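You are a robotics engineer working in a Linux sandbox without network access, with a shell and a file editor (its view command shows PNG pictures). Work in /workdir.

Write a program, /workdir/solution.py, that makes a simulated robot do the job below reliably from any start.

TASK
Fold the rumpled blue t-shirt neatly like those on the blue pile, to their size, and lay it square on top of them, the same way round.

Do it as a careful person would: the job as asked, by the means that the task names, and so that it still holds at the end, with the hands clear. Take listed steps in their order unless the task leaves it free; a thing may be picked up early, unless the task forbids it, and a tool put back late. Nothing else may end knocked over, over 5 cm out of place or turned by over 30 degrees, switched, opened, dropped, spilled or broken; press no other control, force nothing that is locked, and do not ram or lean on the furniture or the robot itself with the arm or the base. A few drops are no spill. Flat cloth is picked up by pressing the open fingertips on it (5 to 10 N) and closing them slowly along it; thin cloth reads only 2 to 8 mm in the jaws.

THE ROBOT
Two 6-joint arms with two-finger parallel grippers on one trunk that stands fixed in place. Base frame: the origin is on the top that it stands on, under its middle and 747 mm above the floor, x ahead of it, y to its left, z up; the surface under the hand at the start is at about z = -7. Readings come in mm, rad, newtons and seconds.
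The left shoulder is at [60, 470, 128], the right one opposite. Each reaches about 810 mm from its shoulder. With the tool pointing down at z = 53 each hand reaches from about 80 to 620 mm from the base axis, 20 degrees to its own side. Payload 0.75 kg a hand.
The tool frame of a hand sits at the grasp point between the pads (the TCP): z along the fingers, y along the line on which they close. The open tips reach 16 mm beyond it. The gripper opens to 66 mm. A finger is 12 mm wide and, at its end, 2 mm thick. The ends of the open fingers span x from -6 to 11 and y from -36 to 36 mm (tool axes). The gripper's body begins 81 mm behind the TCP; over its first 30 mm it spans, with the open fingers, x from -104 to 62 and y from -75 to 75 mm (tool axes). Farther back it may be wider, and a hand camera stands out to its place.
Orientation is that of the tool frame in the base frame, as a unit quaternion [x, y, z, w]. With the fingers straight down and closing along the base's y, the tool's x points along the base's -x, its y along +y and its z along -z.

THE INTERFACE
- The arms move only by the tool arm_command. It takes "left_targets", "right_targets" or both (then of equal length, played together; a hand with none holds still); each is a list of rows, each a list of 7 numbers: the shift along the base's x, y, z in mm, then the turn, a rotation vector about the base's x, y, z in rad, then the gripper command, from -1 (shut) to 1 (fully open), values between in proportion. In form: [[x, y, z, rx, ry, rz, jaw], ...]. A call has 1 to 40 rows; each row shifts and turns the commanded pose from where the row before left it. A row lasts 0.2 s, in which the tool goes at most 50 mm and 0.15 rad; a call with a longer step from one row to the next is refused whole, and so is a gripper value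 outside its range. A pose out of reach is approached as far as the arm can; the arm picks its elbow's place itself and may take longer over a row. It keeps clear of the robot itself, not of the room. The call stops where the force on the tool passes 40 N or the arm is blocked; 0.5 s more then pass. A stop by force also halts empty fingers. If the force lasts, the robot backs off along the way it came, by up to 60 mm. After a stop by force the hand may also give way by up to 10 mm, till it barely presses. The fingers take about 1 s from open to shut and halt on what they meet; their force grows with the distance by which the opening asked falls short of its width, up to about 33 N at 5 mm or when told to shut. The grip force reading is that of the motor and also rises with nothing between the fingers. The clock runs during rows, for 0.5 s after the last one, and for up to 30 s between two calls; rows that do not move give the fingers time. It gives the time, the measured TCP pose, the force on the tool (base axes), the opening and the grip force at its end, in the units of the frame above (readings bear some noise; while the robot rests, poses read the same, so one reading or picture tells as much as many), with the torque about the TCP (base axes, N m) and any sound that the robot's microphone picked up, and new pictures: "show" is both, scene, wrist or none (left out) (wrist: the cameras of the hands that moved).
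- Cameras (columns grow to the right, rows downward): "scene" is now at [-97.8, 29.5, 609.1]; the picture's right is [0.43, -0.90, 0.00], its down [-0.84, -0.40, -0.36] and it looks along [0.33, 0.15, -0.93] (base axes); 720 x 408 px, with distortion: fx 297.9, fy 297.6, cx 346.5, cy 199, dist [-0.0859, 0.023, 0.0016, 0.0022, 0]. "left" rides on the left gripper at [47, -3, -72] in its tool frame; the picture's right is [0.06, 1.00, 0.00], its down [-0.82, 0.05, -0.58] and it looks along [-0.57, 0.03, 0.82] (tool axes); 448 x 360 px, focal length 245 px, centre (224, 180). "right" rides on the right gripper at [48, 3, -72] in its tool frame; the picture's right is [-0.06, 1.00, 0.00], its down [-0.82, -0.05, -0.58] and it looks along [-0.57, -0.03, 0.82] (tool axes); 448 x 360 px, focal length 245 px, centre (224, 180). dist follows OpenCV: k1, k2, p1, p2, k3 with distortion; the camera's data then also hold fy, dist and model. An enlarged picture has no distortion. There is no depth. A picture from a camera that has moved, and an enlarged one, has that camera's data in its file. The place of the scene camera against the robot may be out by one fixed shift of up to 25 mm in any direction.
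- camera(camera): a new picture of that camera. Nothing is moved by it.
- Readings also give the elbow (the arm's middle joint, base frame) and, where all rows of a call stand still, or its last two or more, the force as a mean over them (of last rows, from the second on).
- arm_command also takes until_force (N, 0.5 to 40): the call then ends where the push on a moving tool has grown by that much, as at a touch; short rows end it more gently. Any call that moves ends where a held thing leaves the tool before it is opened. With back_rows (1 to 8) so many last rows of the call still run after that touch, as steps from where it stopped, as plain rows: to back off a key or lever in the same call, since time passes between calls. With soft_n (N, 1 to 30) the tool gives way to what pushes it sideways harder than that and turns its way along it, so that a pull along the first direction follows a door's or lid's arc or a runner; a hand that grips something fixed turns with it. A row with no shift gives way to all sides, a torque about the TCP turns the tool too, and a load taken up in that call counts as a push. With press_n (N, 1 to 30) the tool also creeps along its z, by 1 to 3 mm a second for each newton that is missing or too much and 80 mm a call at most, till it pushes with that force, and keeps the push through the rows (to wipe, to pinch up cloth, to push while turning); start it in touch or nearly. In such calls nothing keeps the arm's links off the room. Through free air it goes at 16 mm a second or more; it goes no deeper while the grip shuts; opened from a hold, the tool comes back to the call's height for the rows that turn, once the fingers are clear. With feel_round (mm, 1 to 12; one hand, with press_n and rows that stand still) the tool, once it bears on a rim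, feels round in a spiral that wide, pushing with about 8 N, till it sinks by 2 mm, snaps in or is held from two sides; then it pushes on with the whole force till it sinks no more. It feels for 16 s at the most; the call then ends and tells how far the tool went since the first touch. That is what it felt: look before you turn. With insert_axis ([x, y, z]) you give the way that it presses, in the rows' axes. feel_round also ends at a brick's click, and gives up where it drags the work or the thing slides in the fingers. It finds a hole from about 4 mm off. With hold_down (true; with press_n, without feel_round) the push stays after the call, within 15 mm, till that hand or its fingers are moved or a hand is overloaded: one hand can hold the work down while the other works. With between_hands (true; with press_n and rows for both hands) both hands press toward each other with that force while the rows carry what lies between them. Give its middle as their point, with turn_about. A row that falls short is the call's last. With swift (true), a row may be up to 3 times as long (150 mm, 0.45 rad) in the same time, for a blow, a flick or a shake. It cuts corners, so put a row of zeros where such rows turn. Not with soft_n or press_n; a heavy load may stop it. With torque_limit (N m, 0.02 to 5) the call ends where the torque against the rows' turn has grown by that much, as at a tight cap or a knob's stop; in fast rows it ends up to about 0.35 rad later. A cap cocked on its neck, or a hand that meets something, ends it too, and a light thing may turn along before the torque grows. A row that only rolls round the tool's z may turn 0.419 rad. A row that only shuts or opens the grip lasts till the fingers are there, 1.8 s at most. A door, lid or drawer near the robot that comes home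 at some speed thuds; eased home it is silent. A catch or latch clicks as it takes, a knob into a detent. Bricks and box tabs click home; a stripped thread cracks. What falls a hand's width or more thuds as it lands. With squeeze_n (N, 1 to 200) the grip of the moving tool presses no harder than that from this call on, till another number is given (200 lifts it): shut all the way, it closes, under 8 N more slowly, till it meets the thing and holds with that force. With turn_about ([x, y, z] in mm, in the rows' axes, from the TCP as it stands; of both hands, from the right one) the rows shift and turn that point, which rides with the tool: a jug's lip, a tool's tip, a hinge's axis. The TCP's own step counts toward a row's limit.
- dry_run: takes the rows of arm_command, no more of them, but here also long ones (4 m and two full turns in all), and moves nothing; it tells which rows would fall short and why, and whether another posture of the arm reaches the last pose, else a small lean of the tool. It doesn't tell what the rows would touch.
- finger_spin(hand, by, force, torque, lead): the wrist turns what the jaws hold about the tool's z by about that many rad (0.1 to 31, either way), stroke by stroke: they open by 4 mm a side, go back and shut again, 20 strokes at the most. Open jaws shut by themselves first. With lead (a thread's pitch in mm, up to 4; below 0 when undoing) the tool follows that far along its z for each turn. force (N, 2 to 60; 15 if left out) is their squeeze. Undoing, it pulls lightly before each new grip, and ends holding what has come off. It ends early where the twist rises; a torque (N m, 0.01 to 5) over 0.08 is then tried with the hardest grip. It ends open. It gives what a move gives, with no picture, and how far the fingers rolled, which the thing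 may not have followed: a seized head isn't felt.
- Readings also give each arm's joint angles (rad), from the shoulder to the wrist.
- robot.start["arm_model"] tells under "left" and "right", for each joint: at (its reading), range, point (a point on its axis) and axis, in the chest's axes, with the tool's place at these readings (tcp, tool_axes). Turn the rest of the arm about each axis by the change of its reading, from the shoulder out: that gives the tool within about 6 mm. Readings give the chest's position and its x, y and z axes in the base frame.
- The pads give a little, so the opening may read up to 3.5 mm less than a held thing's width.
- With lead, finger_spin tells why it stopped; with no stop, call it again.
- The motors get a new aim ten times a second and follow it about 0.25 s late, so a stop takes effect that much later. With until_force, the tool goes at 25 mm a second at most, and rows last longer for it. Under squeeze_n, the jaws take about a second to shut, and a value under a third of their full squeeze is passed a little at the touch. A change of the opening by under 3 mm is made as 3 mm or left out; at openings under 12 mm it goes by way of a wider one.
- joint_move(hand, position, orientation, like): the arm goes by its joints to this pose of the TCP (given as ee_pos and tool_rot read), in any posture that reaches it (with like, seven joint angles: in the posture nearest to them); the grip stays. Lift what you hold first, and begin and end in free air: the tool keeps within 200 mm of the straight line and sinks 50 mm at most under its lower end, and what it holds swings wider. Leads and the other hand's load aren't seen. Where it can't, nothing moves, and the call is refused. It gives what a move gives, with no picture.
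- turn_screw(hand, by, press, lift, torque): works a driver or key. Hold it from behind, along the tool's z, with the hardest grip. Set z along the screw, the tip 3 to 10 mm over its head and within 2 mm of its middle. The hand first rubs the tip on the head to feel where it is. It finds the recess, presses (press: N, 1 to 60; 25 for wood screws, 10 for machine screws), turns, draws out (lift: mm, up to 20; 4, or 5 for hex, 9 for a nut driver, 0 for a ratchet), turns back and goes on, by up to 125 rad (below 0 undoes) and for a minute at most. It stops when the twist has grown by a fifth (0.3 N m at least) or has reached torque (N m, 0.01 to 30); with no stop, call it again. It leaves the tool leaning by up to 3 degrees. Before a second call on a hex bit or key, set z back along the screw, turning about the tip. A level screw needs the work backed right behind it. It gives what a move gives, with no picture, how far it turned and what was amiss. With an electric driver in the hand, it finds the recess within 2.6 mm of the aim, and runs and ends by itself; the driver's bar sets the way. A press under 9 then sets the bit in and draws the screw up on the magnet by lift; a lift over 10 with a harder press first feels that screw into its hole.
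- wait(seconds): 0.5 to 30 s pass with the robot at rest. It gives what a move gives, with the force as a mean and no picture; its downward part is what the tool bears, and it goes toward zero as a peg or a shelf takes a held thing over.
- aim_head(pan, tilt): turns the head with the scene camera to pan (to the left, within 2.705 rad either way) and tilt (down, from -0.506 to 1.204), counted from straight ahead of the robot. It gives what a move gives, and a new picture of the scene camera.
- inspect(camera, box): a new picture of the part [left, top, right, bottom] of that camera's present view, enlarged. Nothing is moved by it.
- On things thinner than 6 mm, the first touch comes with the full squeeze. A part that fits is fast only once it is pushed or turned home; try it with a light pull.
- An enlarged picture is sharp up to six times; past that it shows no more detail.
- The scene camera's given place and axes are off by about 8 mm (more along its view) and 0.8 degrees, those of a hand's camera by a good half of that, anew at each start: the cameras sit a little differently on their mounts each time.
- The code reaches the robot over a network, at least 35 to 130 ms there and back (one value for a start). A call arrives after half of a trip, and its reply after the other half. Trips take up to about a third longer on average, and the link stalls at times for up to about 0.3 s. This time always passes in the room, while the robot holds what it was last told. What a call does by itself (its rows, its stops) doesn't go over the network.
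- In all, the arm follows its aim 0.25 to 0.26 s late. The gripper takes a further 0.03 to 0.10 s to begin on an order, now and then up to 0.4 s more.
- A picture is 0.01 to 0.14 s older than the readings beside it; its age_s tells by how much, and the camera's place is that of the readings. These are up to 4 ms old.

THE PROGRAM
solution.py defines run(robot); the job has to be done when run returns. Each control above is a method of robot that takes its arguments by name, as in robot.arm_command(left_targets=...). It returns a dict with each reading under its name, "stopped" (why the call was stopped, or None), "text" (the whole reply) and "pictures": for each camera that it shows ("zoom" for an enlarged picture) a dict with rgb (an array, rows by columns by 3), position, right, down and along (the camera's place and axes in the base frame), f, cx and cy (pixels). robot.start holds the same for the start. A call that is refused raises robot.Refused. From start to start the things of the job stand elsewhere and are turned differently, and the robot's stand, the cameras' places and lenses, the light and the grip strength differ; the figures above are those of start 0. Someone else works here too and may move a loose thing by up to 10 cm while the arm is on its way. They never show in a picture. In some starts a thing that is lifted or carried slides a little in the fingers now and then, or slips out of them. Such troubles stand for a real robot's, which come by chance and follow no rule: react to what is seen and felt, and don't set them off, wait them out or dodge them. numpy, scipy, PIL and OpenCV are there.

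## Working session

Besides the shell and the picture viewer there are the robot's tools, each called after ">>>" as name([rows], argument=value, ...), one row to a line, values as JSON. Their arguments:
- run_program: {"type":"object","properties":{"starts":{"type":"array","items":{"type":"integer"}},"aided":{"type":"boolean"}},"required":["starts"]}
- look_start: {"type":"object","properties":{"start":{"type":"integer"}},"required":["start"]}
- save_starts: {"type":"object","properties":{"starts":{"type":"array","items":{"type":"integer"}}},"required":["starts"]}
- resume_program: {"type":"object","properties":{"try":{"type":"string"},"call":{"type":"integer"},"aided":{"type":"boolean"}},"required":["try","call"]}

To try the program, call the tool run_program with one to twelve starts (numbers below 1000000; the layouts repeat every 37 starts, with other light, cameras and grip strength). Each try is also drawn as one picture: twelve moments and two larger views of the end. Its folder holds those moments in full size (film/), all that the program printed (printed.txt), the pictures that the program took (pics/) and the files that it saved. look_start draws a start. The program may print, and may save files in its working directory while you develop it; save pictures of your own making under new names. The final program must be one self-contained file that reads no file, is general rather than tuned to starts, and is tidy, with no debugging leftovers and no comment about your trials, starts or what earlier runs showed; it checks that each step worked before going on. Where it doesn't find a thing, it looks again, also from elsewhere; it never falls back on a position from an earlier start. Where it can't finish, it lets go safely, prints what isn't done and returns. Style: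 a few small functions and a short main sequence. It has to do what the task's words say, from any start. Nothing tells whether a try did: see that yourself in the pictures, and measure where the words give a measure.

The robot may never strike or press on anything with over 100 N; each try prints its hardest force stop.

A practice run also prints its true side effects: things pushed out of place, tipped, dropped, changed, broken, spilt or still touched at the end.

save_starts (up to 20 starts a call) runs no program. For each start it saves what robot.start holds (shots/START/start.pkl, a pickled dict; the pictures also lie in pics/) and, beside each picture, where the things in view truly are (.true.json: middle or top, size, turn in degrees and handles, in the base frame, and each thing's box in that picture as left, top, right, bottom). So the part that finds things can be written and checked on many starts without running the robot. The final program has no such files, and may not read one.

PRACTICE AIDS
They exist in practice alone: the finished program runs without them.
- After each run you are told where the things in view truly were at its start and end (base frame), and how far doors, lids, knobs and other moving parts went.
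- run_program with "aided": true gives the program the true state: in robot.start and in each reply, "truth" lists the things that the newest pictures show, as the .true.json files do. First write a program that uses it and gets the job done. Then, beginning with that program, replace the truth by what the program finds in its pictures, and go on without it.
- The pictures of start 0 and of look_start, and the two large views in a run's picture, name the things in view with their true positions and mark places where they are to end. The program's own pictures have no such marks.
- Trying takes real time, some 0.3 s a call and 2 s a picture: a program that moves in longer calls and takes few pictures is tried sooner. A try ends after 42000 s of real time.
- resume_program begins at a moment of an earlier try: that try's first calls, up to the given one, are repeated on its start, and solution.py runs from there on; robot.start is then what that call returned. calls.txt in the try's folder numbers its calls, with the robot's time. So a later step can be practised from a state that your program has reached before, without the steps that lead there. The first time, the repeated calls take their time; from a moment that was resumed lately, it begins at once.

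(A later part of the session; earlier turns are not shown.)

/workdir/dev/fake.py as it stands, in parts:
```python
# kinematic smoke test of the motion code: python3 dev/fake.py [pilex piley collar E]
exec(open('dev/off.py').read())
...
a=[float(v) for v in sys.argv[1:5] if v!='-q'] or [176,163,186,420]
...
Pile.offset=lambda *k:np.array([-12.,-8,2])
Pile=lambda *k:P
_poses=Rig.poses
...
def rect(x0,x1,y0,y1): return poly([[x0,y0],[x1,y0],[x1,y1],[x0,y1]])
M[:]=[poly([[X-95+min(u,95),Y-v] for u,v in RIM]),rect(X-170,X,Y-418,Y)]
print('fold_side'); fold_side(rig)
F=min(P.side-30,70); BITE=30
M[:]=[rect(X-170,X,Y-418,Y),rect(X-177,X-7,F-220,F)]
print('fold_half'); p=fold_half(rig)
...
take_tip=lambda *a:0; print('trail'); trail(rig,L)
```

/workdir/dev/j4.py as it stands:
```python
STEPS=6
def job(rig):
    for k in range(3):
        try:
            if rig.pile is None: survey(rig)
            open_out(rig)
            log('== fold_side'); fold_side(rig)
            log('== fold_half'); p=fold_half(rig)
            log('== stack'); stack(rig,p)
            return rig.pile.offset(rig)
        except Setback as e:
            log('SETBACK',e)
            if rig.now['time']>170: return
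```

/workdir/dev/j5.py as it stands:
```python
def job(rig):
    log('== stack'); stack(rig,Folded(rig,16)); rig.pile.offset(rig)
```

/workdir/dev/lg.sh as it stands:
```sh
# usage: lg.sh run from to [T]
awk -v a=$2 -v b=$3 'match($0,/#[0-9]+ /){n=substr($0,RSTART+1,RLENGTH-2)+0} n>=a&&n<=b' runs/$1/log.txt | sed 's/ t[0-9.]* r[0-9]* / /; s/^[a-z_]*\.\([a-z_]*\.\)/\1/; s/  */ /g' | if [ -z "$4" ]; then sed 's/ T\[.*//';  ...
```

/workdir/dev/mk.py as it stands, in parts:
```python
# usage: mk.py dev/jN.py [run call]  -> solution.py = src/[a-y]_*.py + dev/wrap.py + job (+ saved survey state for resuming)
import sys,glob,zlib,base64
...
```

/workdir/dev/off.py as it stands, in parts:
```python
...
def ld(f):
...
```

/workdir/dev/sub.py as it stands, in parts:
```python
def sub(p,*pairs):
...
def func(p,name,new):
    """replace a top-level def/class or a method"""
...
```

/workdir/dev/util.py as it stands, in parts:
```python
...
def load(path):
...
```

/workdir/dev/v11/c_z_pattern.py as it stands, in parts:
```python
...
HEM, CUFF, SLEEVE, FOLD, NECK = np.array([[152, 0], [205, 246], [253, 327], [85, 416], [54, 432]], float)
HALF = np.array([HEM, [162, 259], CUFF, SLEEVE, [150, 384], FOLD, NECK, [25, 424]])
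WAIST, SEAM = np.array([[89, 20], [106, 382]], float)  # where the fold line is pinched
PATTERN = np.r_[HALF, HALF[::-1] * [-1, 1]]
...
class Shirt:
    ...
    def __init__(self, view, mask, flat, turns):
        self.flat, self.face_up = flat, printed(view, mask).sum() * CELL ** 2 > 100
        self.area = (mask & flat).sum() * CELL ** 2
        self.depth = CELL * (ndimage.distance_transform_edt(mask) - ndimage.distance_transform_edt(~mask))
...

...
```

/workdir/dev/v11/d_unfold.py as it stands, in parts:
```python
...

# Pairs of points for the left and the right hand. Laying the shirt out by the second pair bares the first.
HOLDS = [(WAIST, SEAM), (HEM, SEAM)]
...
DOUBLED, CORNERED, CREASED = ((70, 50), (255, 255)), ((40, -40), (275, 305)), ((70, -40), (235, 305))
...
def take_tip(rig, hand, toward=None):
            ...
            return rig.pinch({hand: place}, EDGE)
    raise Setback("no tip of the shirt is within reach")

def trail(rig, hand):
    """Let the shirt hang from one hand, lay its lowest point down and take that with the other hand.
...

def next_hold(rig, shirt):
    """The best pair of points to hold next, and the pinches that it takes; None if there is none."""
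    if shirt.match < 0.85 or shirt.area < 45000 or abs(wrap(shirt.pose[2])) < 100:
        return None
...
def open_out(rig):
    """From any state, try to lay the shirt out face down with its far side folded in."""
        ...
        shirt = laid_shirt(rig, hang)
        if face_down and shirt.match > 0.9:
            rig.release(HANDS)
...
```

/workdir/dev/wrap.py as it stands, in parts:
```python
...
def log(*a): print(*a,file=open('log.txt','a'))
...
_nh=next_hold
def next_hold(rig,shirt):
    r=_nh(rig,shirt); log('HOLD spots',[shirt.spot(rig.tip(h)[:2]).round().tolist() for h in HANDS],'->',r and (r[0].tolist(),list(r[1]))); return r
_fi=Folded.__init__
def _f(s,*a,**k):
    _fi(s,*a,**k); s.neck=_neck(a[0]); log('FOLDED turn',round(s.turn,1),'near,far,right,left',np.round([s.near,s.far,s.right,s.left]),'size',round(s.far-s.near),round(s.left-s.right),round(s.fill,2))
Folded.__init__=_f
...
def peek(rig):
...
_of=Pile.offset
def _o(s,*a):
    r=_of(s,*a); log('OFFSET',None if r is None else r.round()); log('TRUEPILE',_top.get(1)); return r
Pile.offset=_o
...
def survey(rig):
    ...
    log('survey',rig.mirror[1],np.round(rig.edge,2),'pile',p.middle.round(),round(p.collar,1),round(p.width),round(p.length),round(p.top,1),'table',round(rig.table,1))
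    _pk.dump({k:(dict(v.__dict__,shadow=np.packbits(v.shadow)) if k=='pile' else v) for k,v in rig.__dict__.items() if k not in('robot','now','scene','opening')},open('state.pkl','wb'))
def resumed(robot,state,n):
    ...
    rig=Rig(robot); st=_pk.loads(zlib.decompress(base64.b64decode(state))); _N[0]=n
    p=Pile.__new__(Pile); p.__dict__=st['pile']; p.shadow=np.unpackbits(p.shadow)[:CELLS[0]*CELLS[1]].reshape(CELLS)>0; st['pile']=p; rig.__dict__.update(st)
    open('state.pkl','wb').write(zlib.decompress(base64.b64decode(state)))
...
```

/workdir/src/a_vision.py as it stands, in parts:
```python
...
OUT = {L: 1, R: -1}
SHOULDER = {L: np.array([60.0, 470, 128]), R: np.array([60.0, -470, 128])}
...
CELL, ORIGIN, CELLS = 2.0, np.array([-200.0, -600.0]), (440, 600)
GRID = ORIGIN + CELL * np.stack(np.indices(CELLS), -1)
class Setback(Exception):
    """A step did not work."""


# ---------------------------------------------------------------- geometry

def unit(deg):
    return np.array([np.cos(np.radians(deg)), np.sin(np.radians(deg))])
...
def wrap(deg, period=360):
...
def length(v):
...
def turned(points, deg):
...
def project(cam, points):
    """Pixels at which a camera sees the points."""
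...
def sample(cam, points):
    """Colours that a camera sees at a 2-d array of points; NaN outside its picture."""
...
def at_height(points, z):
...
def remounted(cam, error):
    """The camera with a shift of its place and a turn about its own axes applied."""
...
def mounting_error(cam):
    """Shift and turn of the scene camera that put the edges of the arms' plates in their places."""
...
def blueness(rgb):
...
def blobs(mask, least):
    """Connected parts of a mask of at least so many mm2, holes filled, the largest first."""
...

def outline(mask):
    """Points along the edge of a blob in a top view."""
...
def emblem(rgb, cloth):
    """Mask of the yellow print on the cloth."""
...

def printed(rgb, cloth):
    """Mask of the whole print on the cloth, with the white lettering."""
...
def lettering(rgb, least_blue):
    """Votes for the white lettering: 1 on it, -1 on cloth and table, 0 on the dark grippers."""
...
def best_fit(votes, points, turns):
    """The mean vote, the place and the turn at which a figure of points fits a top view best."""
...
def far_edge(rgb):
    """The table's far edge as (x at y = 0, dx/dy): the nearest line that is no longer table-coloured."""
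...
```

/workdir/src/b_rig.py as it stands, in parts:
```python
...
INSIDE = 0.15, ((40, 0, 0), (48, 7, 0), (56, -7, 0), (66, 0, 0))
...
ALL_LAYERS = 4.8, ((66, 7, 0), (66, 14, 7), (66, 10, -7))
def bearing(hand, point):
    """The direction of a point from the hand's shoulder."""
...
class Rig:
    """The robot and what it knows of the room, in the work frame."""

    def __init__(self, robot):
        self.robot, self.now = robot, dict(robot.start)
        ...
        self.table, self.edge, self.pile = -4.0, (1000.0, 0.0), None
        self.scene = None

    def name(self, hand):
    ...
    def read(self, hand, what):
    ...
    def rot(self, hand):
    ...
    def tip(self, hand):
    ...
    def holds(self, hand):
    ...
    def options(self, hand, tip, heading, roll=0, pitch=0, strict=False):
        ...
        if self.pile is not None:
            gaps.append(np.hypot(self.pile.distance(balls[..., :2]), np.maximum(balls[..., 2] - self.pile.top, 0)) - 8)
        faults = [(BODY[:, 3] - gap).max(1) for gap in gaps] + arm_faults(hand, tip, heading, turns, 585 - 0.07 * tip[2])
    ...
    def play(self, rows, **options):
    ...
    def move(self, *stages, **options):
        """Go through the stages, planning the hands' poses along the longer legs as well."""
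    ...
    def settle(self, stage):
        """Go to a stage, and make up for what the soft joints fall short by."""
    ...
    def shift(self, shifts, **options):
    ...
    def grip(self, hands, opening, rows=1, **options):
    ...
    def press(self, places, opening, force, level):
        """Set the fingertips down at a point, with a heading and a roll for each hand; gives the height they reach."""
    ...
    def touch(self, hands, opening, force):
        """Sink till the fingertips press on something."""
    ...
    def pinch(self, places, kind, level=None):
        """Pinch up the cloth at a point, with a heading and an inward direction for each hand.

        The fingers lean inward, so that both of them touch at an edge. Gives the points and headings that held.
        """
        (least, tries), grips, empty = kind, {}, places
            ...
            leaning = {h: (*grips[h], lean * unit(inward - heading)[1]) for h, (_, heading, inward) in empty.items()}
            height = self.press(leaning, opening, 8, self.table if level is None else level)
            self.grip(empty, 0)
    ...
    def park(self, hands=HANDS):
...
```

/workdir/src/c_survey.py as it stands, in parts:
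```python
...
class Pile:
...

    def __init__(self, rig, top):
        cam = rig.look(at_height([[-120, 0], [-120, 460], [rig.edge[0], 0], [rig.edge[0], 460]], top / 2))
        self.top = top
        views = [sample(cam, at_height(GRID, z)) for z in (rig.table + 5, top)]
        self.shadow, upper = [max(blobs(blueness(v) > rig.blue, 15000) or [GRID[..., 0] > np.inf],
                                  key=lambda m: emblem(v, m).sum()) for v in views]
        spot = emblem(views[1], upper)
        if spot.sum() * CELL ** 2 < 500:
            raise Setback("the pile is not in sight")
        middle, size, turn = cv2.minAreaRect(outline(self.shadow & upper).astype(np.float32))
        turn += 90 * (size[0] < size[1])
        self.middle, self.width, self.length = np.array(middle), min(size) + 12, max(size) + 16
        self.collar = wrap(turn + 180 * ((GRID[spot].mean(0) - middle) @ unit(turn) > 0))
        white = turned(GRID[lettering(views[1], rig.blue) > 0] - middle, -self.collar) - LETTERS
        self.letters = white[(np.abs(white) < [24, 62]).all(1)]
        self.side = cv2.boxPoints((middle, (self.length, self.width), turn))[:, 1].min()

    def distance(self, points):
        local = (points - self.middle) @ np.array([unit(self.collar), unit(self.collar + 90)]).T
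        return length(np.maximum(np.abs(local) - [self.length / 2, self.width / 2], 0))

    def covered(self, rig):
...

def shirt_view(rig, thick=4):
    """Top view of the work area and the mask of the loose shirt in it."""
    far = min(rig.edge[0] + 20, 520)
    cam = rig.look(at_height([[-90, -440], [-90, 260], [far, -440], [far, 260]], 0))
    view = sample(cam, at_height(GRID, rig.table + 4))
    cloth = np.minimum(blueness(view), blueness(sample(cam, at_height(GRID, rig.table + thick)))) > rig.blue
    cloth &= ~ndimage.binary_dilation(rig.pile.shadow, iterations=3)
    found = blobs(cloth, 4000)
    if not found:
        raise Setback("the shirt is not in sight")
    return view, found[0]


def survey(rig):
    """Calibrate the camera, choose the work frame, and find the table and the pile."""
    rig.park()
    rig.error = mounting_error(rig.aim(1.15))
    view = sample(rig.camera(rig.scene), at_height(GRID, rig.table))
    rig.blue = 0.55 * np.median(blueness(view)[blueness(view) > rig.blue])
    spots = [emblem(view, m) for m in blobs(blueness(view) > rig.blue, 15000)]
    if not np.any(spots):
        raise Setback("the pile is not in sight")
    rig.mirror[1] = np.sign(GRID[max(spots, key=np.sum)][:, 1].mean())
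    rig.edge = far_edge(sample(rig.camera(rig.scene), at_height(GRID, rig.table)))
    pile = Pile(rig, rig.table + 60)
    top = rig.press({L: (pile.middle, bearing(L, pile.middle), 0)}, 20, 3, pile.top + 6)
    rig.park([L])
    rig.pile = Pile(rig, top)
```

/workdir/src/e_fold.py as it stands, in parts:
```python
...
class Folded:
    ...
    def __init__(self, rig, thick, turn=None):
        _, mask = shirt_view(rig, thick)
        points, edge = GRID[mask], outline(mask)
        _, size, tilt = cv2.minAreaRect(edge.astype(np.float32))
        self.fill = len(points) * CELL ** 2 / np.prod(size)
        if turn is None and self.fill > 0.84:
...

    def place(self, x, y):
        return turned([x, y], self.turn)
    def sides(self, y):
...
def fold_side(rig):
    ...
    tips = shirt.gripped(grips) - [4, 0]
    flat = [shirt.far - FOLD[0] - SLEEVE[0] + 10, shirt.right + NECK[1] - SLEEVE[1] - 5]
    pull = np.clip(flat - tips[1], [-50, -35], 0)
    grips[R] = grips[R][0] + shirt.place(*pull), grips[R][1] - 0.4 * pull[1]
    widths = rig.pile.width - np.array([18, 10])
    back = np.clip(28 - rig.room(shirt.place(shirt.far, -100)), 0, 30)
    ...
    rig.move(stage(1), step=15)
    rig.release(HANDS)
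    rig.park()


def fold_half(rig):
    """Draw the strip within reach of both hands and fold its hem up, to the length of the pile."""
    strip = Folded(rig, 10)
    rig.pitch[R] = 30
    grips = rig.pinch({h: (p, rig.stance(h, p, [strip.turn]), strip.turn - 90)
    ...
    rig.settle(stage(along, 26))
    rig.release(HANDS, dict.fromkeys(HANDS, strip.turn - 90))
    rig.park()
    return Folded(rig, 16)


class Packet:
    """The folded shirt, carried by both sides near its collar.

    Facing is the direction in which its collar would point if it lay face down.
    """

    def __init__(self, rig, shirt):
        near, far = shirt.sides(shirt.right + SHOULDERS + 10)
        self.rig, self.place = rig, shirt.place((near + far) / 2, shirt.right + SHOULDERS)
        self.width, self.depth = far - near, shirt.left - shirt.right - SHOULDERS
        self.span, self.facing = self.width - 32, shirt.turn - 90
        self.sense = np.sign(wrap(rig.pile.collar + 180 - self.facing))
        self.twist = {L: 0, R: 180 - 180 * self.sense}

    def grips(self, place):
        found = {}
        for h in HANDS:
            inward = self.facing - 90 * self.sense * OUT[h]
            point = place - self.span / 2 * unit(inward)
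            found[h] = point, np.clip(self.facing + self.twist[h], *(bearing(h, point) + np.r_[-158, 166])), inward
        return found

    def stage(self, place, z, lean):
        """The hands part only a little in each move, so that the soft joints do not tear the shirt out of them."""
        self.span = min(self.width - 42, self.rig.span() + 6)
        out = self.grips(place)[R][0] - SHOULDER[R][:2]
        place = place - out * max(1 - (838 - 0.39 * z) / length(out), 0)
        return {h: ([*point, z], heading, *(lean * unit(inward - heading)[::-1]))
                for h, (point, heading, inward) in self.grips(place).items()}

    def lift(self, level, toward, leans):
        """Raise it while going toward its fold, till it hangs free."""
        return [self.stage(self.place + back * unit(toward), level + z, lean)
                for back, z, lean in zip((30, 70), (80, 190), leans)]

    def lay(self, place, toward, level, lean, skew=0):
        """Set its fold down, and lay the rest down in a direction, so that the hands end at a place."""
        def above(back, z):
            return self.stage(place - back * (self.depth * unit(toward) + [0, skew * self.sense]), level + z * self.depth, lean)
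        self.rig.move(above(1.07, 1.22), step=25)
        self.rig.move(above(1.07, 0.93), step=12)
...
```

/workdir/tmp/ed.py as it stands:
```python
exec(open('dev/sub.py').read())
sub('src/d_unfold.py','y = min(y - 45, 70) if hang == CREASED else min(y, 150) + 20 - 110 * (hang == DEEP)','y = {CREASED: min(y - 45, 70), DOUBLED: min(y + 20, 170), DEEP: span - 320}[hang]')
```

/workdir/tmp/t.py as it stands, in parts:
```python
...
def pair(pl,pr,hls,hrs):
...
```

View /workdir/tmp/a.png

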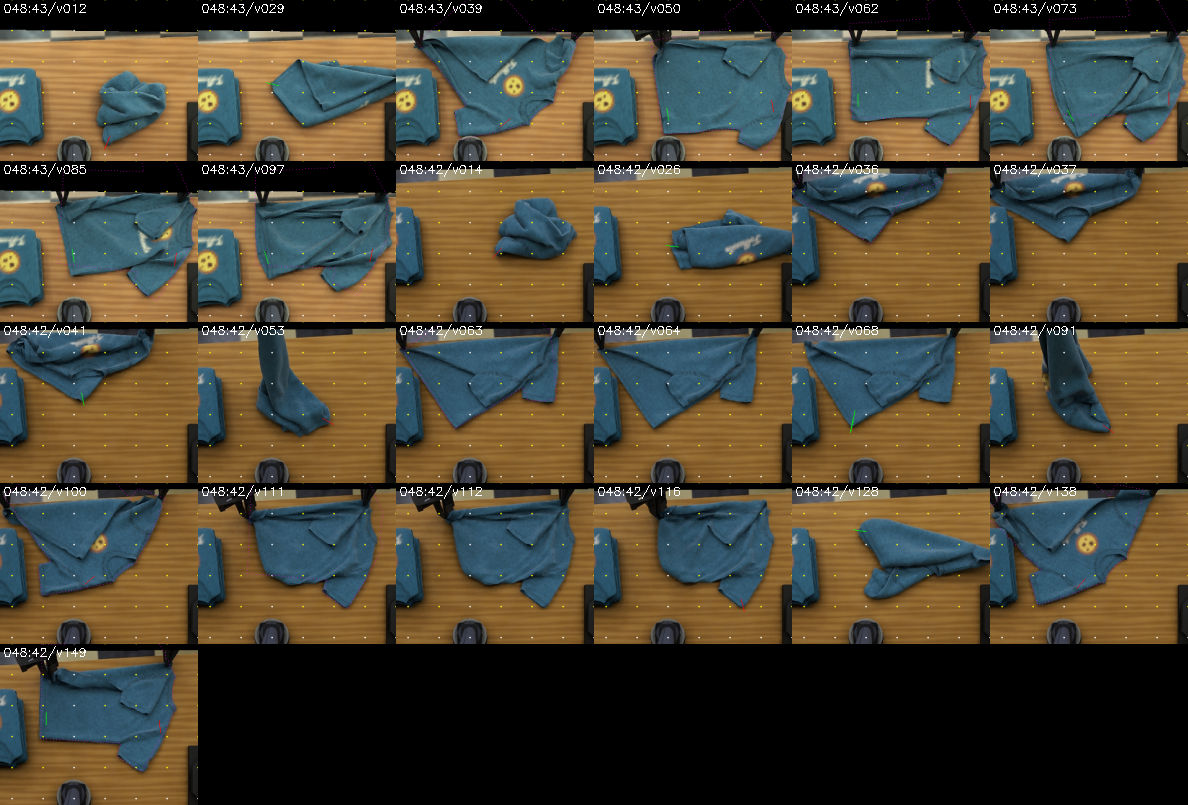

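```bash
cd /workdir && for s in 41 46; do grep -B5 -A3 -m1 "stopped" runs/048_start$s/log.txt | sed 's/ T\[.*//; s/ r[0-9]* / /; s/  */ /g' | cut -c1-190; grep -m1 "^survey [-1]" runs/048_start$s/log.txt; done; grep -h "force" runs/04[5-8]_*/log.txt | cut -c1-170 | sed 's/ T\[.*//' | head -12
```

```text
OFFSET [-0. 0.]
TRUEPILE {'centre': [84.0, -243.0, 49.0], 'yaw': -94.0}
pinch.press.move #14 t21.7 |r [95,-272,49] h144 t4 F[0,1,4] g40.0 
pinch.press.settle #15 t22.9 |r [96,-272,7] h144 t3 F[1,0,6] g40.0 
pinch.press.grip #16 t24.6 |r [96,-272,-2] h144 t3 F[-1,0,16] g40.5 
take_tip.pinch.grip #17 t25.4 stopped in row 1 (left hand): the force on the tool passed its limit at 56 N (th |r [94,-275,-2] h144 t3 F[0,-1,2] g32.6 
take_tip.pinch.shift #18 t26.4 |r [94,-278,67] h145 t2 F[0,1,-7] g13.9 
pinch.press.settle #19 t28.1 |r [97,-267,15] h143 t17 F[1,1,5] g47.7 
pinch.press.grip #20 t29.3 |r [97,-268,9] h144 t17 F[0,0,7] g47.7 
survey -1.0 [ 5.92e+02 -8.00e-02] pile [ 81. 245.] 3.4 189 227 57.3 table -4.0
OFFSET [-0. 0.]
TRUEPILE {'centre': [160.0, -225.0, 52.0], 'yaw': -94.0}
pinch.press.move #12 t16.4 |r [222,-323,51] h-26 t2 F[1,0,4] g40.0 
pinch.press.settle #13 t17.6 |r [223,-323,4] h-27 t3 F[-1,2,4] g40.0 
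pinch.press.grip #14 t19.1 |r [223,-323,1] h-27 t3 F[-2,-1,16] g40.7 
take_tip.pinch.grip #15 t20.0 stopped in row 1 (left hand): the force on the tool passed its limit at 66 N (th |r [220,-326,1] h-27 t2 F[1,1,4] g3.2 
take_tip.pinch.shift #16 t20.8 |r [215,-331,28] h-27 t1 F[0,2,-7] g3.1 
trail.release.grip #17 t22.0 |l [299,481,234] h-45 t1 F[-1,-1,0] g25.9 
trail.release.move #18 t23.3 |l [301,482,326] h-45 t0 F[-6,0,-8] g25.9 
survey -1.0 [ 6.84e+02 -1.90e-01] pile [158. 218.] 3.4 187 227 62.5 table -4.0
open_out.lay_out.move #83 t157.2 r1147 stopped in row 7 (right hand): the force on the tool passed its limit at 40 N (t |l [67,169,273] h-90 t2 F[0,-14,-3] g2.2 |r [48,-2
take_tip.pinch.grip #16 t25.2 r42 stopped in row 1 (left hand): the force on the tool passed its limit at 55 N (th |r [95,-275,-2] h146 t3 F[1,2,0] g34.1 
take_tip.pinch.grip #17 t25.4 r53 stopped in row 1 (left hand): the force on the tool passed its limit at 57 N (th |r [95,-274,-2] h144 t3 F[0,-1,0] g31.7 
stack.lay.move #118 t246.8 r2146 stopped in row 7 (right hand): the force on the tool passed its limit at 40 N (t |l [250,326,179] h-176 t28 F[-6,-11,-5] g4.1 |r [253,178
take_tip.pinch.grip #17 t25.4 r48 stopped in row 1 (left hand): the force on the tool passed its limit at 56 N (th |r [94,-275,-2] h144 t3 F[0,-1,2] g32.6 
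take_tip.pinch.grip #15 t20.0 r43 stopped in row 1 (left hand): the force on the tool passed its limit at 66 N (th |r [220,-326,1] h-27 t2 F[1,1,4] g3.2 
```

```bash
cd /workdir && sed -n '14,18p' runs/048_start41/calls.txt | cut -c1-400; for f in runs/04[5-8]_*/log.txt; do echo "$(echo $f | cut -c6-17) $(grep -m1 -B1 'take_tip.pinch.grip' $f | sed 's/ T\[.*//; s/.*|r//' | tr '\n' ' ') $(grep -m1 'take_tip.pinch.grip' $f | grep -o 'at [0-9]* N')"; done | sort -t_ -k2 | cut -c1-120
```

```text
14 21.7 s arm_command
15 22.9 s arm_command
16 24.6 s arm_command
17 25.4 s arm_command
18 26.4 s arm_command
048_start39/  [101,-127,-4] h66 t3 F[0,1,18] g40.3   [107,-127,-2] h66 t4 F[4,-2,22] g2.9   
047_start39/  [102,-127,-4] h65 t3 F[0,1,17] g40.3   [107,-128,-3] h65 t4 F[5,-2,25] g3.0   
046_start39/  [102,-128,-3] h65 t3 F[0,-1,11] g40.1   [106,-130,-2] h65 t4 F[3,-5,14] g3.0   
045_start39/  [102,-128,-3] h66 t3 F[0,1,13] g40.1   [106,-129,-2] h66 t3 F[4,1,15] g3.0   
046_start40/  [121,-141,1] h74 t3 F[0,-3,15] g39.8   [124,-141,1] h74 t4 F[2,-3,16] g4.3   
048_start41/  [96,-272,-2] h144 t3 F[-1,0,16] g40.5   [94,-275,-2] h144 t3 F[0,-1,2] g32.6   at 56 N
047_start41/  [96,-272,-2] h144 t3 F[0,-3,18] g40.5   [95,-274,-2] h144 t3 F[0,-1,0] g31.7   at 57 N
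045_start41/  [96,-273,-2] h146 t2 F[1,-2,13] g39.4   [97,-272,-1] h146 t3 F[2,1,15] g2.9   
046_start41/  [96,-274,-2] h146 t3 F[-1,-1,20] g40.5   [95,-275,-2] h146 t3 F[1,2,0] g34.1   at 55 N
047_start42/  [202,-87,-7] h46 t3 F[-1,-3,11] g40.3   [206,-90,-7] h46 t3 F[1,-2,15] g3.1   
046_start42/  [202,-87,-7] h46 t3 F[0,2,10] g40.3   [207,-89,-7] h45 t3 F[2,0,13] g3.4   
045_start42/  [202,-88,-7] h45 t2 F[0,2,13] g40.3   [206,-89,-6] h46 t2 F[3,2,13] g3.1   
048_start42/  [203,-87,-7] h45 t3 F[-1,1,15] g40.3   [208,-88,-7] h45 t3 F[3,2,20] g2.9   
045_start43/  [36,-105,-6] h69 t2 F[-1,-2,11] g40.0   [38,-105,-7] h69 t2 F[2,-2,8] g0.0   
048_start43/  [37,-105,-6] h69 t3 F[0,-2,17] g40.2   [40,-105,-7] h69 t3 F[2,-2,13] g0.0   
046_start43/  [37,-105,-6] h69 t3 F[0,0,12] g40.0   [38,-106,-6] h69 t3 F[0,3,6] g0.0   
047_start43/  [37,-105,-6] h69 t3 F[1,0,17] g40.2   [39,-104,-6] h69 t3 F[0,2,12] g0.0   
047_start45/  [187,-180,-3] h75 t3 F[-2,-1,19] g40.0   [191,-181,-3] h75 t4 F[2,-1,21] g7.2   
046_start45/  [188,-181,-3] h74 t3 F[1,3,11] g40.0   [190,-182,-3] h75 t3 F[3,2,12] g6.0   
045_start45/  [188,-181,-3] h75 t2 F[-1,1,11] g40.0   [191,-182,-3] h75 t2 F[1,0,13] g7.2   
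048_start45/  [188,-181,-4] h75 t3 F[0,1,18] g40.0   [192,-181,-3] h75 t4 F[3,2,19] g7.2   
048_start46/  [223,-323,1] h-27 t3 F[-2,-1,16] g40.7   [220,-326,1] h-27 t2 F[1,1,4] g3.2   at 66 N
045_start46/  [224,-324,1] h-24 t2 F[-2,0,14] g40.1   [224,-325,1] h-24 t2 F[-1,-2,14] g2.9   
047_start46/  [225,-324,1] h-24 t3 F[2,0,10] g40.0   [223,-326,1] h-24 t2 F[-1,0,6] g2.9   
048_start48/  [158,-189,0] h68 t3 F[-1,-1,22] g40.1   [163,-189,1] h68 t4 F[2,-2,20] g3.7   
047_start48/  [159,-190,0] h70 t3 F[-4,-4,23] g40.1   [165,-189,1] h70 t4 F[3,-2,24] g6.1   
045_start58/  [177,0,-1] h72 t2 F[-2,-2,11] g40.0   [184,-1,-1] h72 t3 F[2,-1,14] g3.2   
048_start58/  [177,0,-1] h72 t3 F[-2,0,11] g40.0   [184,-1,-1] h72 t4 F[4,4,14] g3.2   
047_start58/  [177,0,-2] h72 t3 F[-1,1,11] g40.0   [184,-2,-1] h72 t4 F[3,2,14] g3.2   
046_start60/  [51,-119,-5] h47 t3 F[-1,-1,11] g40.3   [53,-119,-5] h47 t3 F[1,2,13] g3.4   
048_start60/  [51,-119,-5] h47 t3 F[-1,0,17] g40.6   [55,-119,-5] h47 t3 F[2,-4,19] g3.7   
047_start60/  [51,-119,-5] h47 t3 F[-2,-1,18] g40.6   [54,-118,-5] h47 t3 F[1,0,19] g3.7   
045_start60/  [51,-120,-5] h47 t2 F[0,-2,11] g40.3   [52,-120,-5] h47 t2 F[0,4,12] g3.7   
048_start62/  [98,-79,1] h45 t3 F[0,-1,18] g39.4   [102,-79,1] h45 t3 F[1,-4,17] g3.4   
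047_start62/  [99,-78,1] h45 t3 F[-1,1,19] g39.5   [103,-78,1] h44 t3 F[2,2,18] g3.4   
```

```bash
cd /workdir && for s in 39 41 45 46 48 58 60 62; do grep "FOLDED\|^shirt" runs/048_start$s/log.txt | sed 's/near,far.*size//; s/FOLDED turn/F/; s/shirt \([0-9.]*\) \[.*\] \([0-9.]*\) \([a-z]*\) .*/\1 \2 \3/' | tr '\n' ';'; echo; done; python3 - <<'E'
import json
L=json.load(open('dev/layouts.json'))
print(type(L), list(L)[:3] if isinstance(L,dict) else L[:1])
for k in (L if isinstance(L,dict) else []):
    if int(k)%37 in (18,19,24,6): print(k,str(L[k])[:200])
E
```

```text
0.97 3.8 up;0.96 4.9 down;0.98 4.0 up;0.98 3.8 down;F -1.0  308 433;F -1.0  260 412;F 0.0  176 422;F 1.0  175 426;F -6.5  179 220;
0.94 6.6 down;0.97 3.4 down;0.97 4.0 up;0.98 2.9 down;F 0.0  304 432;F 0.0  238 404;F 0.0  184 424;F 0.5  174 431;F -9.0  182 239;
0.98 2.7 up;0.98 3.4 down;0.96 4.5 up;0.97 5.3 down;F 5.0  307 436;F 5.0  262 366;F 7.0  169 427;F 6.0  168 427;F 3.5  178 219;
0.89 11.0 down;0.96 4.8 down;0.94 5.9 up;0.95 5.1 down;F -0.5  288 414;F -0.5  232 387;F -1.0  181 408;F 1.0  179 414;F -5.0  188 225;
0.97 3.3 up;0.96 5.0 down;0.95 5.5 up;0.97 4.3 down;F 1.0  295 436;F 1.0  245 373;F 3.5  171 417;F 6.5  171 417;F 1.0  173 226;
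0.97 3.3 up;0.96 3.9 down;0.97 4.1 up;0.96 4.3 down;F 3.0  296 430;F 3.0  233 387;F 4.0  168 420;F 5.0  171 422;F -6.5  174 218;
0.98 3.0 down;0.95 5.7 up;0.94 6.9 down;0.98 3.4 up;0.97 3.8 down;F 4.0  310 436;F 4.0  265 420;F 6.5  184 425;F 7.0  178 427;F 3.0  183 213;
0.97 2.7 up;0.96 4.4 down;0.97 5.0 up;0.97 4.4 down;F 1.0  302 431;F 1.0  249 387;F 4.0  174 426;F 5.5  174 425;F -0.5  175 219;
<class 'dict'> ['0', '1', '2']
6 [137.0, 192.0, -178.0, 384.0, -0.03, 147.0, -170.0]
19 [49.0, 183.0, -177.0, 276.0, -0.08, 58.0, -216.0]
24 [77.0, 239.0, -178.0, 300.0, -0.04, 70.0, -185.0]
```

```bash
cd /workdir && python3 - <<'E'
exec(open('dev/sub.py').read())
B='src/b_rig.py'
func(B,'camera','''
    def camera(self, picture):
        cam = {k: np.asarray(picture[k], float) for k in ("position", "right", "down", "along", "f", "cx", "cy")}
        dist = picture.get("dist")
        cam.update(rgb=picture["rgb"], fy=picture.get("fy", cam["f"]),
                   dist=np.zeros(5) if dist is None else np.array(dist, float))
        cam = remounted(cam, self.error)
        return dict(cam, **{k: cam[k] * self.mirror for k in ("position", "right", "down", "along")})
''')
func(B,'aim','''
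    def aim(self, pan):
        self.now.update(self.robot.aim_head(pan=pan, tilt=1.15))
        self.pan, self.scene = pan, self.now["pictures"]["scene"]
        return self.camera(self.scene)
''')
func(B,'look','''
    def look(self, points):
        """An enlarged picture of the scene camera that takes in the points."""
        if self.pan:
            self.aim(0.0)
        pixels = project(self.camera(self.scene), points).reshape(-1, 2)
        size = self.scene["rgb"].shape[1::-1]
        box = [*np.maximum(pixels.min(0), 0), *np.minimum(pixels.max(0), size)]
        return self.camera(self.robot.inspect(camera="scene", box=[int(v) for v in box])["pictures"]["zoom"])

    def search(self, first):
        """Pictures to search in turn: the given one, then new ones with the head turned to either side."""
        yield first
        yield from map(self.aim, (0.5, -0.5))
''')
sub(B,"        self.scene = None\n","        self.pan, self.scene = None, None\n",
"height = self.press(leaning, opening, 8, self.table if level is None else level)",
"""force = np.interp(np.mean([length(grips[h][0] - SHOULDER[h][:2]) for h in empty]), [220, 300], [4, 8])
            height = self.press(leaning, opening, float(force), self.table if level is None else level)""",
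"""        The fingers lean inward, so that both of them touch at an edge. Gives the points and headings that held.
""","""        The fingers lean inward, so that both of them touch at an edge. Near its shoulder an arm is asked for
        less force, as the joints' friction adds more there. Gives the points and headings that held.
""")
func(B,'release','''
    def release(self, hands, brush=None, opening=26):
        """Let go and back off along the fingers, after brushing the pinched cloth over by a shift for each hand."""
        self.grip(hands, opening)
        if brush:
            self.shift(brush, step=15)
        self.move({h: (self.tip(h) + [0, 0, 50] - self.rot(h).apply([0, 0, 45]), self.heading(h)) for h in hands}, step=30)
        self.pitch = {L: 0, R: 0}
''')
s=open(B).read().rstrip('\n')+'''

    def clear(self):
        """Set down what is held, over the table and away from the pile, and take the hands out of the way."""
        held = [h for h in HANDS if self.opening[h] == 0 and self.holds(h)]
        if any(self.tip(h)[2] > 110 for h in held):
            for z in (300, 50):
                self.move({h: ([min(self.edge[0] - 140, 220), 60 * OUT[h] - 70, z], self.heading(h)) for h in held})
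        if held or min(self.tip(h)[1] * OUT[h] for h in HANDS) < 450:
            self.release(HANDS, opening=40)
            self.park()
'''
open(B,'w').write(s)
C='src/c_survey.py'
func(C,'__init__','''
    def __init__(self, rig, top):
        for cam in rig.search(rig.look(at_height([[x, y] for x in (-120, rig.edge[0]) for y in (0, 460)], top / 2))):
            views = [sample(cam, at_height(GRID, z)) for z in (rig.table + 5, top)]
            (self.shadow, _), (upper, spot) = [printed_blob(view, rig.blue) for view in views]
            if area(spot) > 1200:
                break
        else:
            raise Setback("the pile is not in sight")
        middle, size, turn = cv2.minAreaRect(outline(self.shadow & upper).astype(np.float32))
        turn += 90 * (size[0] < size[1])
        self.middle, self.width, self.length, self.top = np.array(middle), min(size) + 12, max(size) + 16, top
        self.collar = wrap(turn + 180 * ((GRID[spot].mean(0) - middle) @ unit(turn) > 0))
        self.side = cv2.boxPoints((middle, (self.length, self.width), turn))[:, 1].min()
        white = self.local(GRID[lettering(views[1], rig.blue) > 0]) - LETTERS
        self.letters, self.emblem = white[(np.abs(white) < [24, 62]).all(1)], area(spot)
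        self.bounds = ndimage.binary_dilation(upper, iterations=6) | (self.distance(GRID) < 22)

    def local(self, points):
        return turned(points - self.middle, -self.collar)
''')
func(C,'distance','''
    def distance(self, points):
        return length(np.maximum(np.abs(self.local(points)) - [self.length / 2, self.width / 2], 0))
''')
func(C,'covered','''
    def view(self, rig, thick):
        """Top view of what lies so thick on the pile."""
        z = self.top + thick
        return sample(rig.look(at_height(self.middle + 190 * unit(np.r_[0:360:45]).T, z)), at_height(GRID, z))

    def covered(self, rig):
        """Whether something lies on the pile."""
        offset = self.offset(rig, self.view(rig, 0))
        return offset is None or length(offset) > 5
''')
func(C,'offset','''
    def offset(self, rig, view):
        """How the lettering in a view lies against that of the pile: toward the collar, across, and turned."""
        votes = cv2.GaussianBlur(lettering(view, rig.blue), (0, 0), 1) - (self.distance(GRID) > 30)
        match, *place, turn = best_fit(votes, self.letters, self.collar + np.r_[-30:31:2])
        return np.r_[self.local(place) - LETTERS, turn - self.collar] if match > 0.15 else None

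    def check(self, rig):
        """Make sure that the shirt lies square and smooth on the pile, with nothing sticking out."""
        view = self.view(rig, 16)
        (cloth, spot), offset = printed_blob(view, rig.blue), self.offset(rig, view)
        if offset is None or (np.abs(offset) > [22, 24, 11]).any():
            raise Setback("the shirt does not lie square on the pile")
        if area(spot) < 0.75 * self.emblem:
            raise Setback("the shirt does not lie smooth on the pile")
        if area(cloth & ~self.bounds) > 200:
            raise Setback("the shirt sticks out beyond the pile")
''')
func(C,'shirt_view','''
def shirt_view(rig, thick=4):
    """Top view of the work area and the mask of the loose shirt in it."""
    window = [[x, y] for x in (-90, min(rig.edge[0] + 20, 520)) for y in (-440, 260)]
    for cam in rig.search(rig.look(at_height(window, 0))):
        view = sample(cam, at_height(GRID, rig.table + 4))
        cloth = np.minimum(blueness(view), blueness(sample(cam, at_height(GRID, rig.table + thick)))) > rig.blue
        found = blobs(cloth & ~ndimage.binary_dilation(rig.pile.shadow, iterations=3), 4000)
        if found:
            return view, found[0]
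    raise Lost("the shirt is not in sight")
''')
func(C,'survey','''
def survey(rig):
    """Calibrate the camera, choose the work frame, and find the table and the pile."""
    rig.park()
    rig.mirror[1], rig.error = 1, np.zeros(6)
    rig.error = mounting_error(rig.aim(0.0))
    for cam in rig.search(rig.camera(rig.scene)):
        view = sample(cam, at_height(GRID, rig.table))
        cloth, spot = printed_blob(view, rig.blue)
        if spot.any():
            break
    else:
        raise Setback("the pile is not in sight")
    rig.blue = 0.55 * np.median(blueness(view)[blueness(view) > rig.blue])
    rig.mirror[1] = np.sign(GRID[spot][:, 1].mean())
    rig.edge = far_edge(sample(rig.camera(rig.scene), at_height(GRID, rig.table)))
    pile = Pile(rig, rig.table + 60)
    top = rig.press({L: (pile.middle, bearing(L, pile.middle), 0)}, 20, 3, pile.top + 6)
    rig.park([L])
    rig.pile = Pile(rig, top)
''')
sub(C,"""        cloth, spot = printed_blob(view, rig.blue)
        if spot.any():
            break
    else:
        raise Setback("the pile is not in sight")
    rig.blue = 0.55 * np.median(blueness(view)[blueness(view) > rig.blue])
""","""        rig.blue = 0.55 * np.median(np.r_[blueness(view)[blueness(view) > 0.33], 0.6])
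        _, spot = printed_blob(view, rig.blue)
        if spot.any():
            break
    else:
        raise Setback("the pile is not in sight")
""")
A='src/a_vision.py'
sub(A,'''    """A step did not work."""
''','''    """A step did not work."""


class Lost(Setback):
    """No part of the shirt is in sight and within reach."""
''','''def outline(mask):''','''def area(mask):
    return mask.sum() * CELL ** 2


def outline(mask):''','''def printed(rgb, cloth):''','''def printed_blob(rgb, least_blue):
    """Masks of the piece of cloth that shows the most of the yellow print, and of that print."""
    found = blobs(blueness(rgb) > least_blue, 15000) or [np.zeros(CELLS, bool)]
    return max(((cloth, emblem(rgb, cloth)) for cloth in found), key=lambda pair: pair[1].sum())


def printed(rgb, cloth):''')
sub('src/c_z_pattern.py',"[[89, 20], [106, 382]]","[[99, 20], [115, 379]]","printed(view, mask).sum() * CELL ** 2","area(printed(view, mask))","(mask & flat).sum() * CELL ** 2","area(mask & flat)")
D='src/d_unfold.py'
sub(D,'raise Setback("no tip of the shirt is within reach")','raise Lost("no tip of the shirt is within reach")',
"def next_hold(rig, shirt):","def next_hold(rig, shirt, least_match):","shirt.match < 0.85","shirt.match < least_match",
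"next_hold(rig, shirt)\n","next_hold(rig, shirt, NEAT if hang == CREASED else 0.85)\n","shirt.match > 0.9:","shirt.match > NEAT:",
"# Pairs of points for","STEPS = 12  # the most times that the shirt is laid out in one attempt\nNEAT = 0.92  # the share of a neatly laid shirt that matches the pattern\n\n# Pairs of points for")
func(D,'pick_up','''
def take_any(rig):
    """Pinch the shirt by a tip, or from above where it lies on the pile; gives the hand that holds it."""
    rig.clear()
    for hand in (R, L):
        try:
            take_tip(rig, hand)
            return hand
        except Lost:
            continue
    if not rig.pile.covered(rig):
        raise Lost("the shirt is not in sight or out of reach")
    place = rig.pile.middle + 70 * unit(rig.pile.collar)
    rig.pinch({L: (place, bearing(L, place), 0)}, INSIDE, rig.pile.top + 30)
    return L


def pick_up(rig):
    """Get hold of a tip of the shirt with the right hand, wherever it is."""
    hand = next((h for h in (R, L) if rig.opening[h] == 0 and rig.holds(h)), None) or take_any(rig)
    if rig.pile.distance(rig.tip(hand)[:2]) < 60:
        rig.release([HANDS[hand == L]])
        rig.move({hand: ([max(rig.tip(hand)[0], 170), min(rig.tip(hand)[1], 200), 420], rig.heading(hand))})
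    if hand == L:
        trail(rig, L)
''')
F='src/e_fold.py'
sub(F,"np.array([18, 10])","np.array([20, 13])","shirt.far - FOLD[0] - SLEEVE[0] + 10","shirt.far - FOLD[0] - SLEEVE[0]",
"rig.release(HANDS, dict.fromkeys(HANDS, strip.turn - 90))\n    rig.park()\n    return Folded(rig, 16)",
"rig.release(HANDS, dict.fromkeys(HANDS, [*strip.place(0, -38), 3]))\n    rig.park()\n    return Folded(rig, 16).checked(rig.pile.width - 8, rig.pile.length)",
"    rig.release(HANDS)\n    rig.park()\n\n\ndef fold_half(rig):","    rig.release(HANDS)\n    rig.park()\n    return Folded(rig, 10).checked(rig.pile.width - 12, NECK[1] - 8)\n\n\ndef fold_half(rig, strip):",
"    strip = Folded(rig, 10)\n","",
"    def place(self, x, y):",'''    def checked(self, *size):
        """Make sure that it is a neat rectangle of about this width and length."""
        if self.fill < 0.83 or np.abs(np.subtract(size, [self.far - self.near, self.left - self.right])).max() > 22:
            raise Setback("a fold did not come out neat")
        return self

    def place(self, x, y):''',
"self.fill = len(points) * CELL ** 2 / np.prod(size)","self.fill = area(mask) / np.prod(size)")
s=open(F).read(); s=s[:s.index('class Packet')]+'''class Packet:
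    """The folded shirt, carried by both sides near its collar.

    Facing is the direction in which its collar would point if it lay face down.
    """

    def __init__(self, rig, shirt):
        near, far = shirt.sides(shirt.right + SHOULDERS + 10)
        self.rig, self.pile, self.place = rig, rig.pile, shirt.place((near + far) / 2, shirt.right + SHOULDERS)
        self.width, self.depth, self.facing = far - near, shirt.left - shirt.right - SHOULDERS, shirt.turn - 90
        self.swing = wrap(self.pile.collar + 180 - self.facing)
        self.sense = np.sign(self.swing)
        self.twist = {L: 0, R: 180 - 180 * self.sense}

    def outward(self, hand):
        return self.facing + 90 * self.sense * OUT[hand]

    def grips(self, place, span):
        points = {h: place + span / 2 * unit(self.outward(h)) for h in HANDS}
        return {h: (p, np.clip(self.facing + self.twist[h], *(bearing(h, p) + np.r_[-158, 166])), self.outward(h) + 180)
                for h, p in points.items()}

    def stage(self, place, z, lean, span=None):
        """The hands part only a little in each move, so that the soft joints do not tear the shirt out of them."""
        span = span or min(self.width - 42, self.rig.span() + 5)
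        out = self.grips(place, span)[R][0] - SHOULDER[R][:2]
        place = place - out * max(1 - (838 - 0.39 * z) / length(out), 0)
        return {h: ([*point, z], heading, *(lean * unit(inward - heading)[::-1]))
                for h, (point, heading, inward) in self.grips(place, span).items()}

    def lift(self):
        """Pick it up, going toward its fold till it hangs free, and swing it into line with the pile."""
        self.rig.pitch = {L: 20, R: 0}
        self.rig.pinch(self.grips(self.place, self.width - 32), ALL_LAYERS)
        way = [self.stage(self.place - back * unit(self.facing), self.rig.table + z, lean)
               for back, z, lean in ((30, 80, 10), (70, 190, 15))]
        for _ in range(2):
            self.facing += self.swing / 2
            way.append(self.stage(FREE, self.pile.top + self.depth + 30, 25))
        self.rig.move(*way, step=30)

    def turn_over(self):
        """With the fingers leaning at each other, half a turn of both hands brings them round to the front."""
        way = []
        for part in (0, 1, 1, 1, 1):
            self.twist = {h: self.twist[h] - 45 * part * self.sense * OUT[h] for h in HANDS}
            way.append(self.stage(FREE, self.pile.top + self.depth + 30, 50))
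        self.rig.move(*way)

    def lay(self):
        """Set its fold down on the pile and lay the rest down from there, a little short of its place."""
        def above(back, z):
            place = self.place - back * turned([self.depth, -10], self.pile.collar)
            return self.stage(place, self.pile.top + z * self.depth, 45)
        self.place = self.pile.middle + ((self.depth - SHOULDERS) / 2 - 24) * unit(self.pile.collar)
        self.rig.move(above(1.0, 1.22), step=25)
        self.rig.move(above(1.0, 0.93), step=12)
        self.rig.move(above(0.7, 0.82), above(0.45, 0.63), above(0.22, 0.38), step=20)
        self.rig.settle(above(0, 0.14))

    def align(self):
        """Draw it into place by its lettering. It is only pulled, as pushing would crease it."""
        for part in (0.5, 0.7, 1):
            offset = self.pile.offset(self.rig, self.pile.view(self.rig, 24))
            if offset is None:
                raise Setback("the shirt did not come down flat on the pile")
            along, across, turn = offset - [(self.depth + SHOULDERS - self.pile.length) / 2, -2, 0]
            turn = np.clip(0.3 * (across - turn), -9, 9)
            self.facing += turn
            self.place = self.place + max(-part * along, abs(turn) - 4) * unit(self.pile.collar)
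            self.rig.settle(self.stage(self.place, self.pile.top + 26, 45))

    def smooth(self):
        """Slip the fingers out sideways, then press the chest down on both sides and stroke it flat."""
        rig = self.rig
        rig.grip(HANDS, 32)
        rig.shift({h: [*(32 * unit(self.outward(h))), rise] for h, rise in zip(HANDS, (20, 30))}, step=12)
        rig.shift(dict.fromkeys(HANDS, [0, 0, 45]))
        rig.opening = dict.fromkeys(HANDS, 12)
        rig.move(self.stage(self.place, self.pile.top + 75, 38, 90))
        rig.settle(self.stage(self.place, self.pile.top + 30, 38, 90))
        rig.touch(HANDS, 12, 2)
        rig.play({h: [[*(step * unit(self.outward(h))), 0, 0, 0, 0]] * 4 for h, step in zip(HANDS, (6, 4))},
                 press_n=2, insert_axis=[0, 0, -1])
        rig.shift(dict.fromkeys(HANDS, [0, 0, 60]))


def stack(rig, shirt):
    """Turn the folded shirt over and lay it square on the pile."""
    rig.pile = Pile(rig, rig.pile.top)
    packet = Packet(rig, shirt)
    packet.lift()
    packet.turn_over()
    packet.lay()
    packet.align()
    packet.smooth()
    rig.park()
    rig.pile.check(rig)
'''
open(F,'w').write(s)
open('src/z_main.py','w').write('''

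# ---------------------------------------------------------------- the job

ATTEMPTS = 7


def run(robot):
    rig = Rig(robot)
    for _ in range(ATTEMPTS):
        try:
            if rig.pile is None:
                survey(rig)
            open_out(rig)
            strip = fold_side(rig)
            stack(rig, fold_half(rig, strip))
            return print("The shirt lies folded on the pile.")
        except (Setback, robot.Refused) as trouble:
            print(f"Setback: {trouble}.")
    try:
        rig.clear()
    except (Setback, robot.Refused) as trouble:
        print(f"The hands could not be cleared: {trouble}.")
    print("Not done: the shirt does not lie neatly folded on the pile.")
''')
W='dev/wrap.py'
sub(W,"def next_hold(rig,shirt):\n    r=_nh(rig,shirt)","def next_hold(rig,shirt,m):\n    r=_nh(rig,shirt,m)","rig.aim(1.15)","rig.aim(0.0)",
"    r=_of(s,*a); log('OFFSET',None if r is None else r.round());","    r=_of(s,*a); c,sp=printed_blob(a[1],a[0].blue); peek(a[0]); log('OFFSET',None if r is None else r.round(),'emblem',round(area(sp)/s.emblem,2),'out',area(c&~s.bounds));",
"dict(v.__dict__,shadow=np.packbits(v.shadow))","dict(v.__dict__,shadow=np.packbits(v.shadow),bounds=np.packbits(v.bounds))",
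"st['pile']=p;","p.bounds=np.unpackbits(p.bounds).reshape(CELLS)>0 if hasattr(p,'bounds') else None; st['pile']=p;")
open('dev/j4.py','w').write('''STEPS=8
def job(rig):
    for k in range(3):
        try:
            if rig.pile is None: survey(rig)
            open_out(rig)
            log('== fold_side'); s=fold_side(rig)
            log('== fold_half'); p=fold_half(rig,s)
            log('== stack'); stack(rig,p)
            return log('DONE')
        except Setback as e:
            log('SETBACK',e)
            if rig.now['time']>170: return
''')
open('dev/j5.py','w').write('''def job(rig):
    log('== stack'); stack(rig,Folded(rig,16)); log('DONE')
''')
sub('dev/fake.py',"Pile=lambda *k:P","Pile.view=Pile.check=lambda *k:None\nPile=lambda *k:P","print('fold_side'); fold_side(rig)","print('fold_side'); S=fold_side(rig)","M[:]=[rect(X-170,X,Y-418,Y),rect(X-177","M[:]=[rect(X-177","fold_half(rig)","fold_half(rig,S)")
open('dev/fake.py','a').write("rig.opening[L]=0; print('clear'); rig.clear(); print('ok')\n")
E
python3 dev/fake.py 160 220 0 600 -q | tr '\n' ' '; python3 dev/fake.py 215 210 180 440 -q | tr '\n' ' '
python3 - <<'E'
# offline check of the survey and the final check on saved pictures
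exec(open('dev/off.py').read())
import pickle,time
for d in sorted(glob.glob('runs/048_*')):
    st=pickle.load(open(d+'/state.pkl','rb'))
    class Rb: start={}
    rig=Rig(Rb()); rig.__dict__.update({k:v for k,v in st.items() if k!='pile'})
    zs=sorted(glob.glob(d+'/pics/*_zoom.png'))
    rig.look=lambda p:rig.camera(ld(zs[1]))
    P=Pile(rig,st['pile']['top']); print(d[5:],P.middle.round(),len(P.letters),P.emblem,P.covered(rig),end=' ')
    for r in [d]+sorted(glob.glob('runs/05*_'+d.split('_')[1])):
        if 'stack.park' not in open(r+'/log.txt').read(): continue
        rig.look=lambda p:rig.camera(ld(sorted(glob.glob(r+'/pics/*_zoom.png'))[-1])); t=time.time()
        v=P.view(rig,16); c,sp=printed_blob(v,rig.blue); print('|',r[5:8],P.offset(rig,v).round(),round(area(sp)/P.emblem,2),area(c&~P.bounds),P.covered(rig),end=' ')
    print()
E
```

```text
fold_side fold_half stack lay trail clear ok fold_side fold_half stack lay trail clear ok 048_start39 [185. 233.] 627 2920.0 False | 048 [  8. -17.   2.] 0.84 816.0 True 
048_start41 [ 81. 245.] 593 2632.0 False | 048 [ 61.  32. -24.] 0.81 1184.0 True 
048_start42 [204. 246.] 661 2928.0 False 
048_start43 [136. 193.] 649 3232.0 False 
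048_start45 [176. 162.] 700 3252.0 False | 048 [  7. -25.  24.] 0.6 388.0 True 
048_start46 [158. 218.] 570 3208.0 False | 048 [ 20. -19.  10.] 0.8 0.0 True | 050 [ 27. -35.  20.] 0.93 252.0 True | 053 [ 37. -68.  10.] 0.89 2768.0 True | 054 [ 23. -35.  16.] 0.83 216.0 True | 056 [  7. -10.  -6.] 0.82 144.0 True 
048_start48 [206. 157.] 647 3412.0 False | 048 [ 18. -17.   4.] 0.59 168.0 True 
048_start58 [239. 299.] 668 3224.0 False | 048 [ -9. -34.  -4.] 0.93 396.0 True 
048_start60 [113. 226.] 659 2916.0 False | 048 [-24.  22.  -2.] 0.0 308.0 True 
048_start62 [218. 209.] 667 2824.0 False | 048 [ 17. -11.   6.] 0.62 3112.0 True | 051 [ -7. -21. -10.] 1.01 172.0 True | 052 [ -9. -17.  -8.] 0.94 0.0 True | 057 [15.  9. -2.] 0.99 204.0 True 
```

```bash
cd /workdir; python3 dev/mk.py dev/j4.py && tail -14 solution.py && nproc
```

```text
        log('FAILED',_tb.format_exc()[-700:] if not isinstance(e,Setback) else e)
STEPS=8
def job(rig):
    for k in range(3):
        try:
            if rig.pile is None: survey(rig)
            open_out(rig)
            log('== fold_side'); s=fold_side(rig)
            log('== fold_half'); p=fold_half(rig,s)
            log('== stack'); stack(rig,p)
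            return log('DONE')
        except Setback as e:
            log('SETBACK',e)
            if rig.now['time']>170: return
2
```

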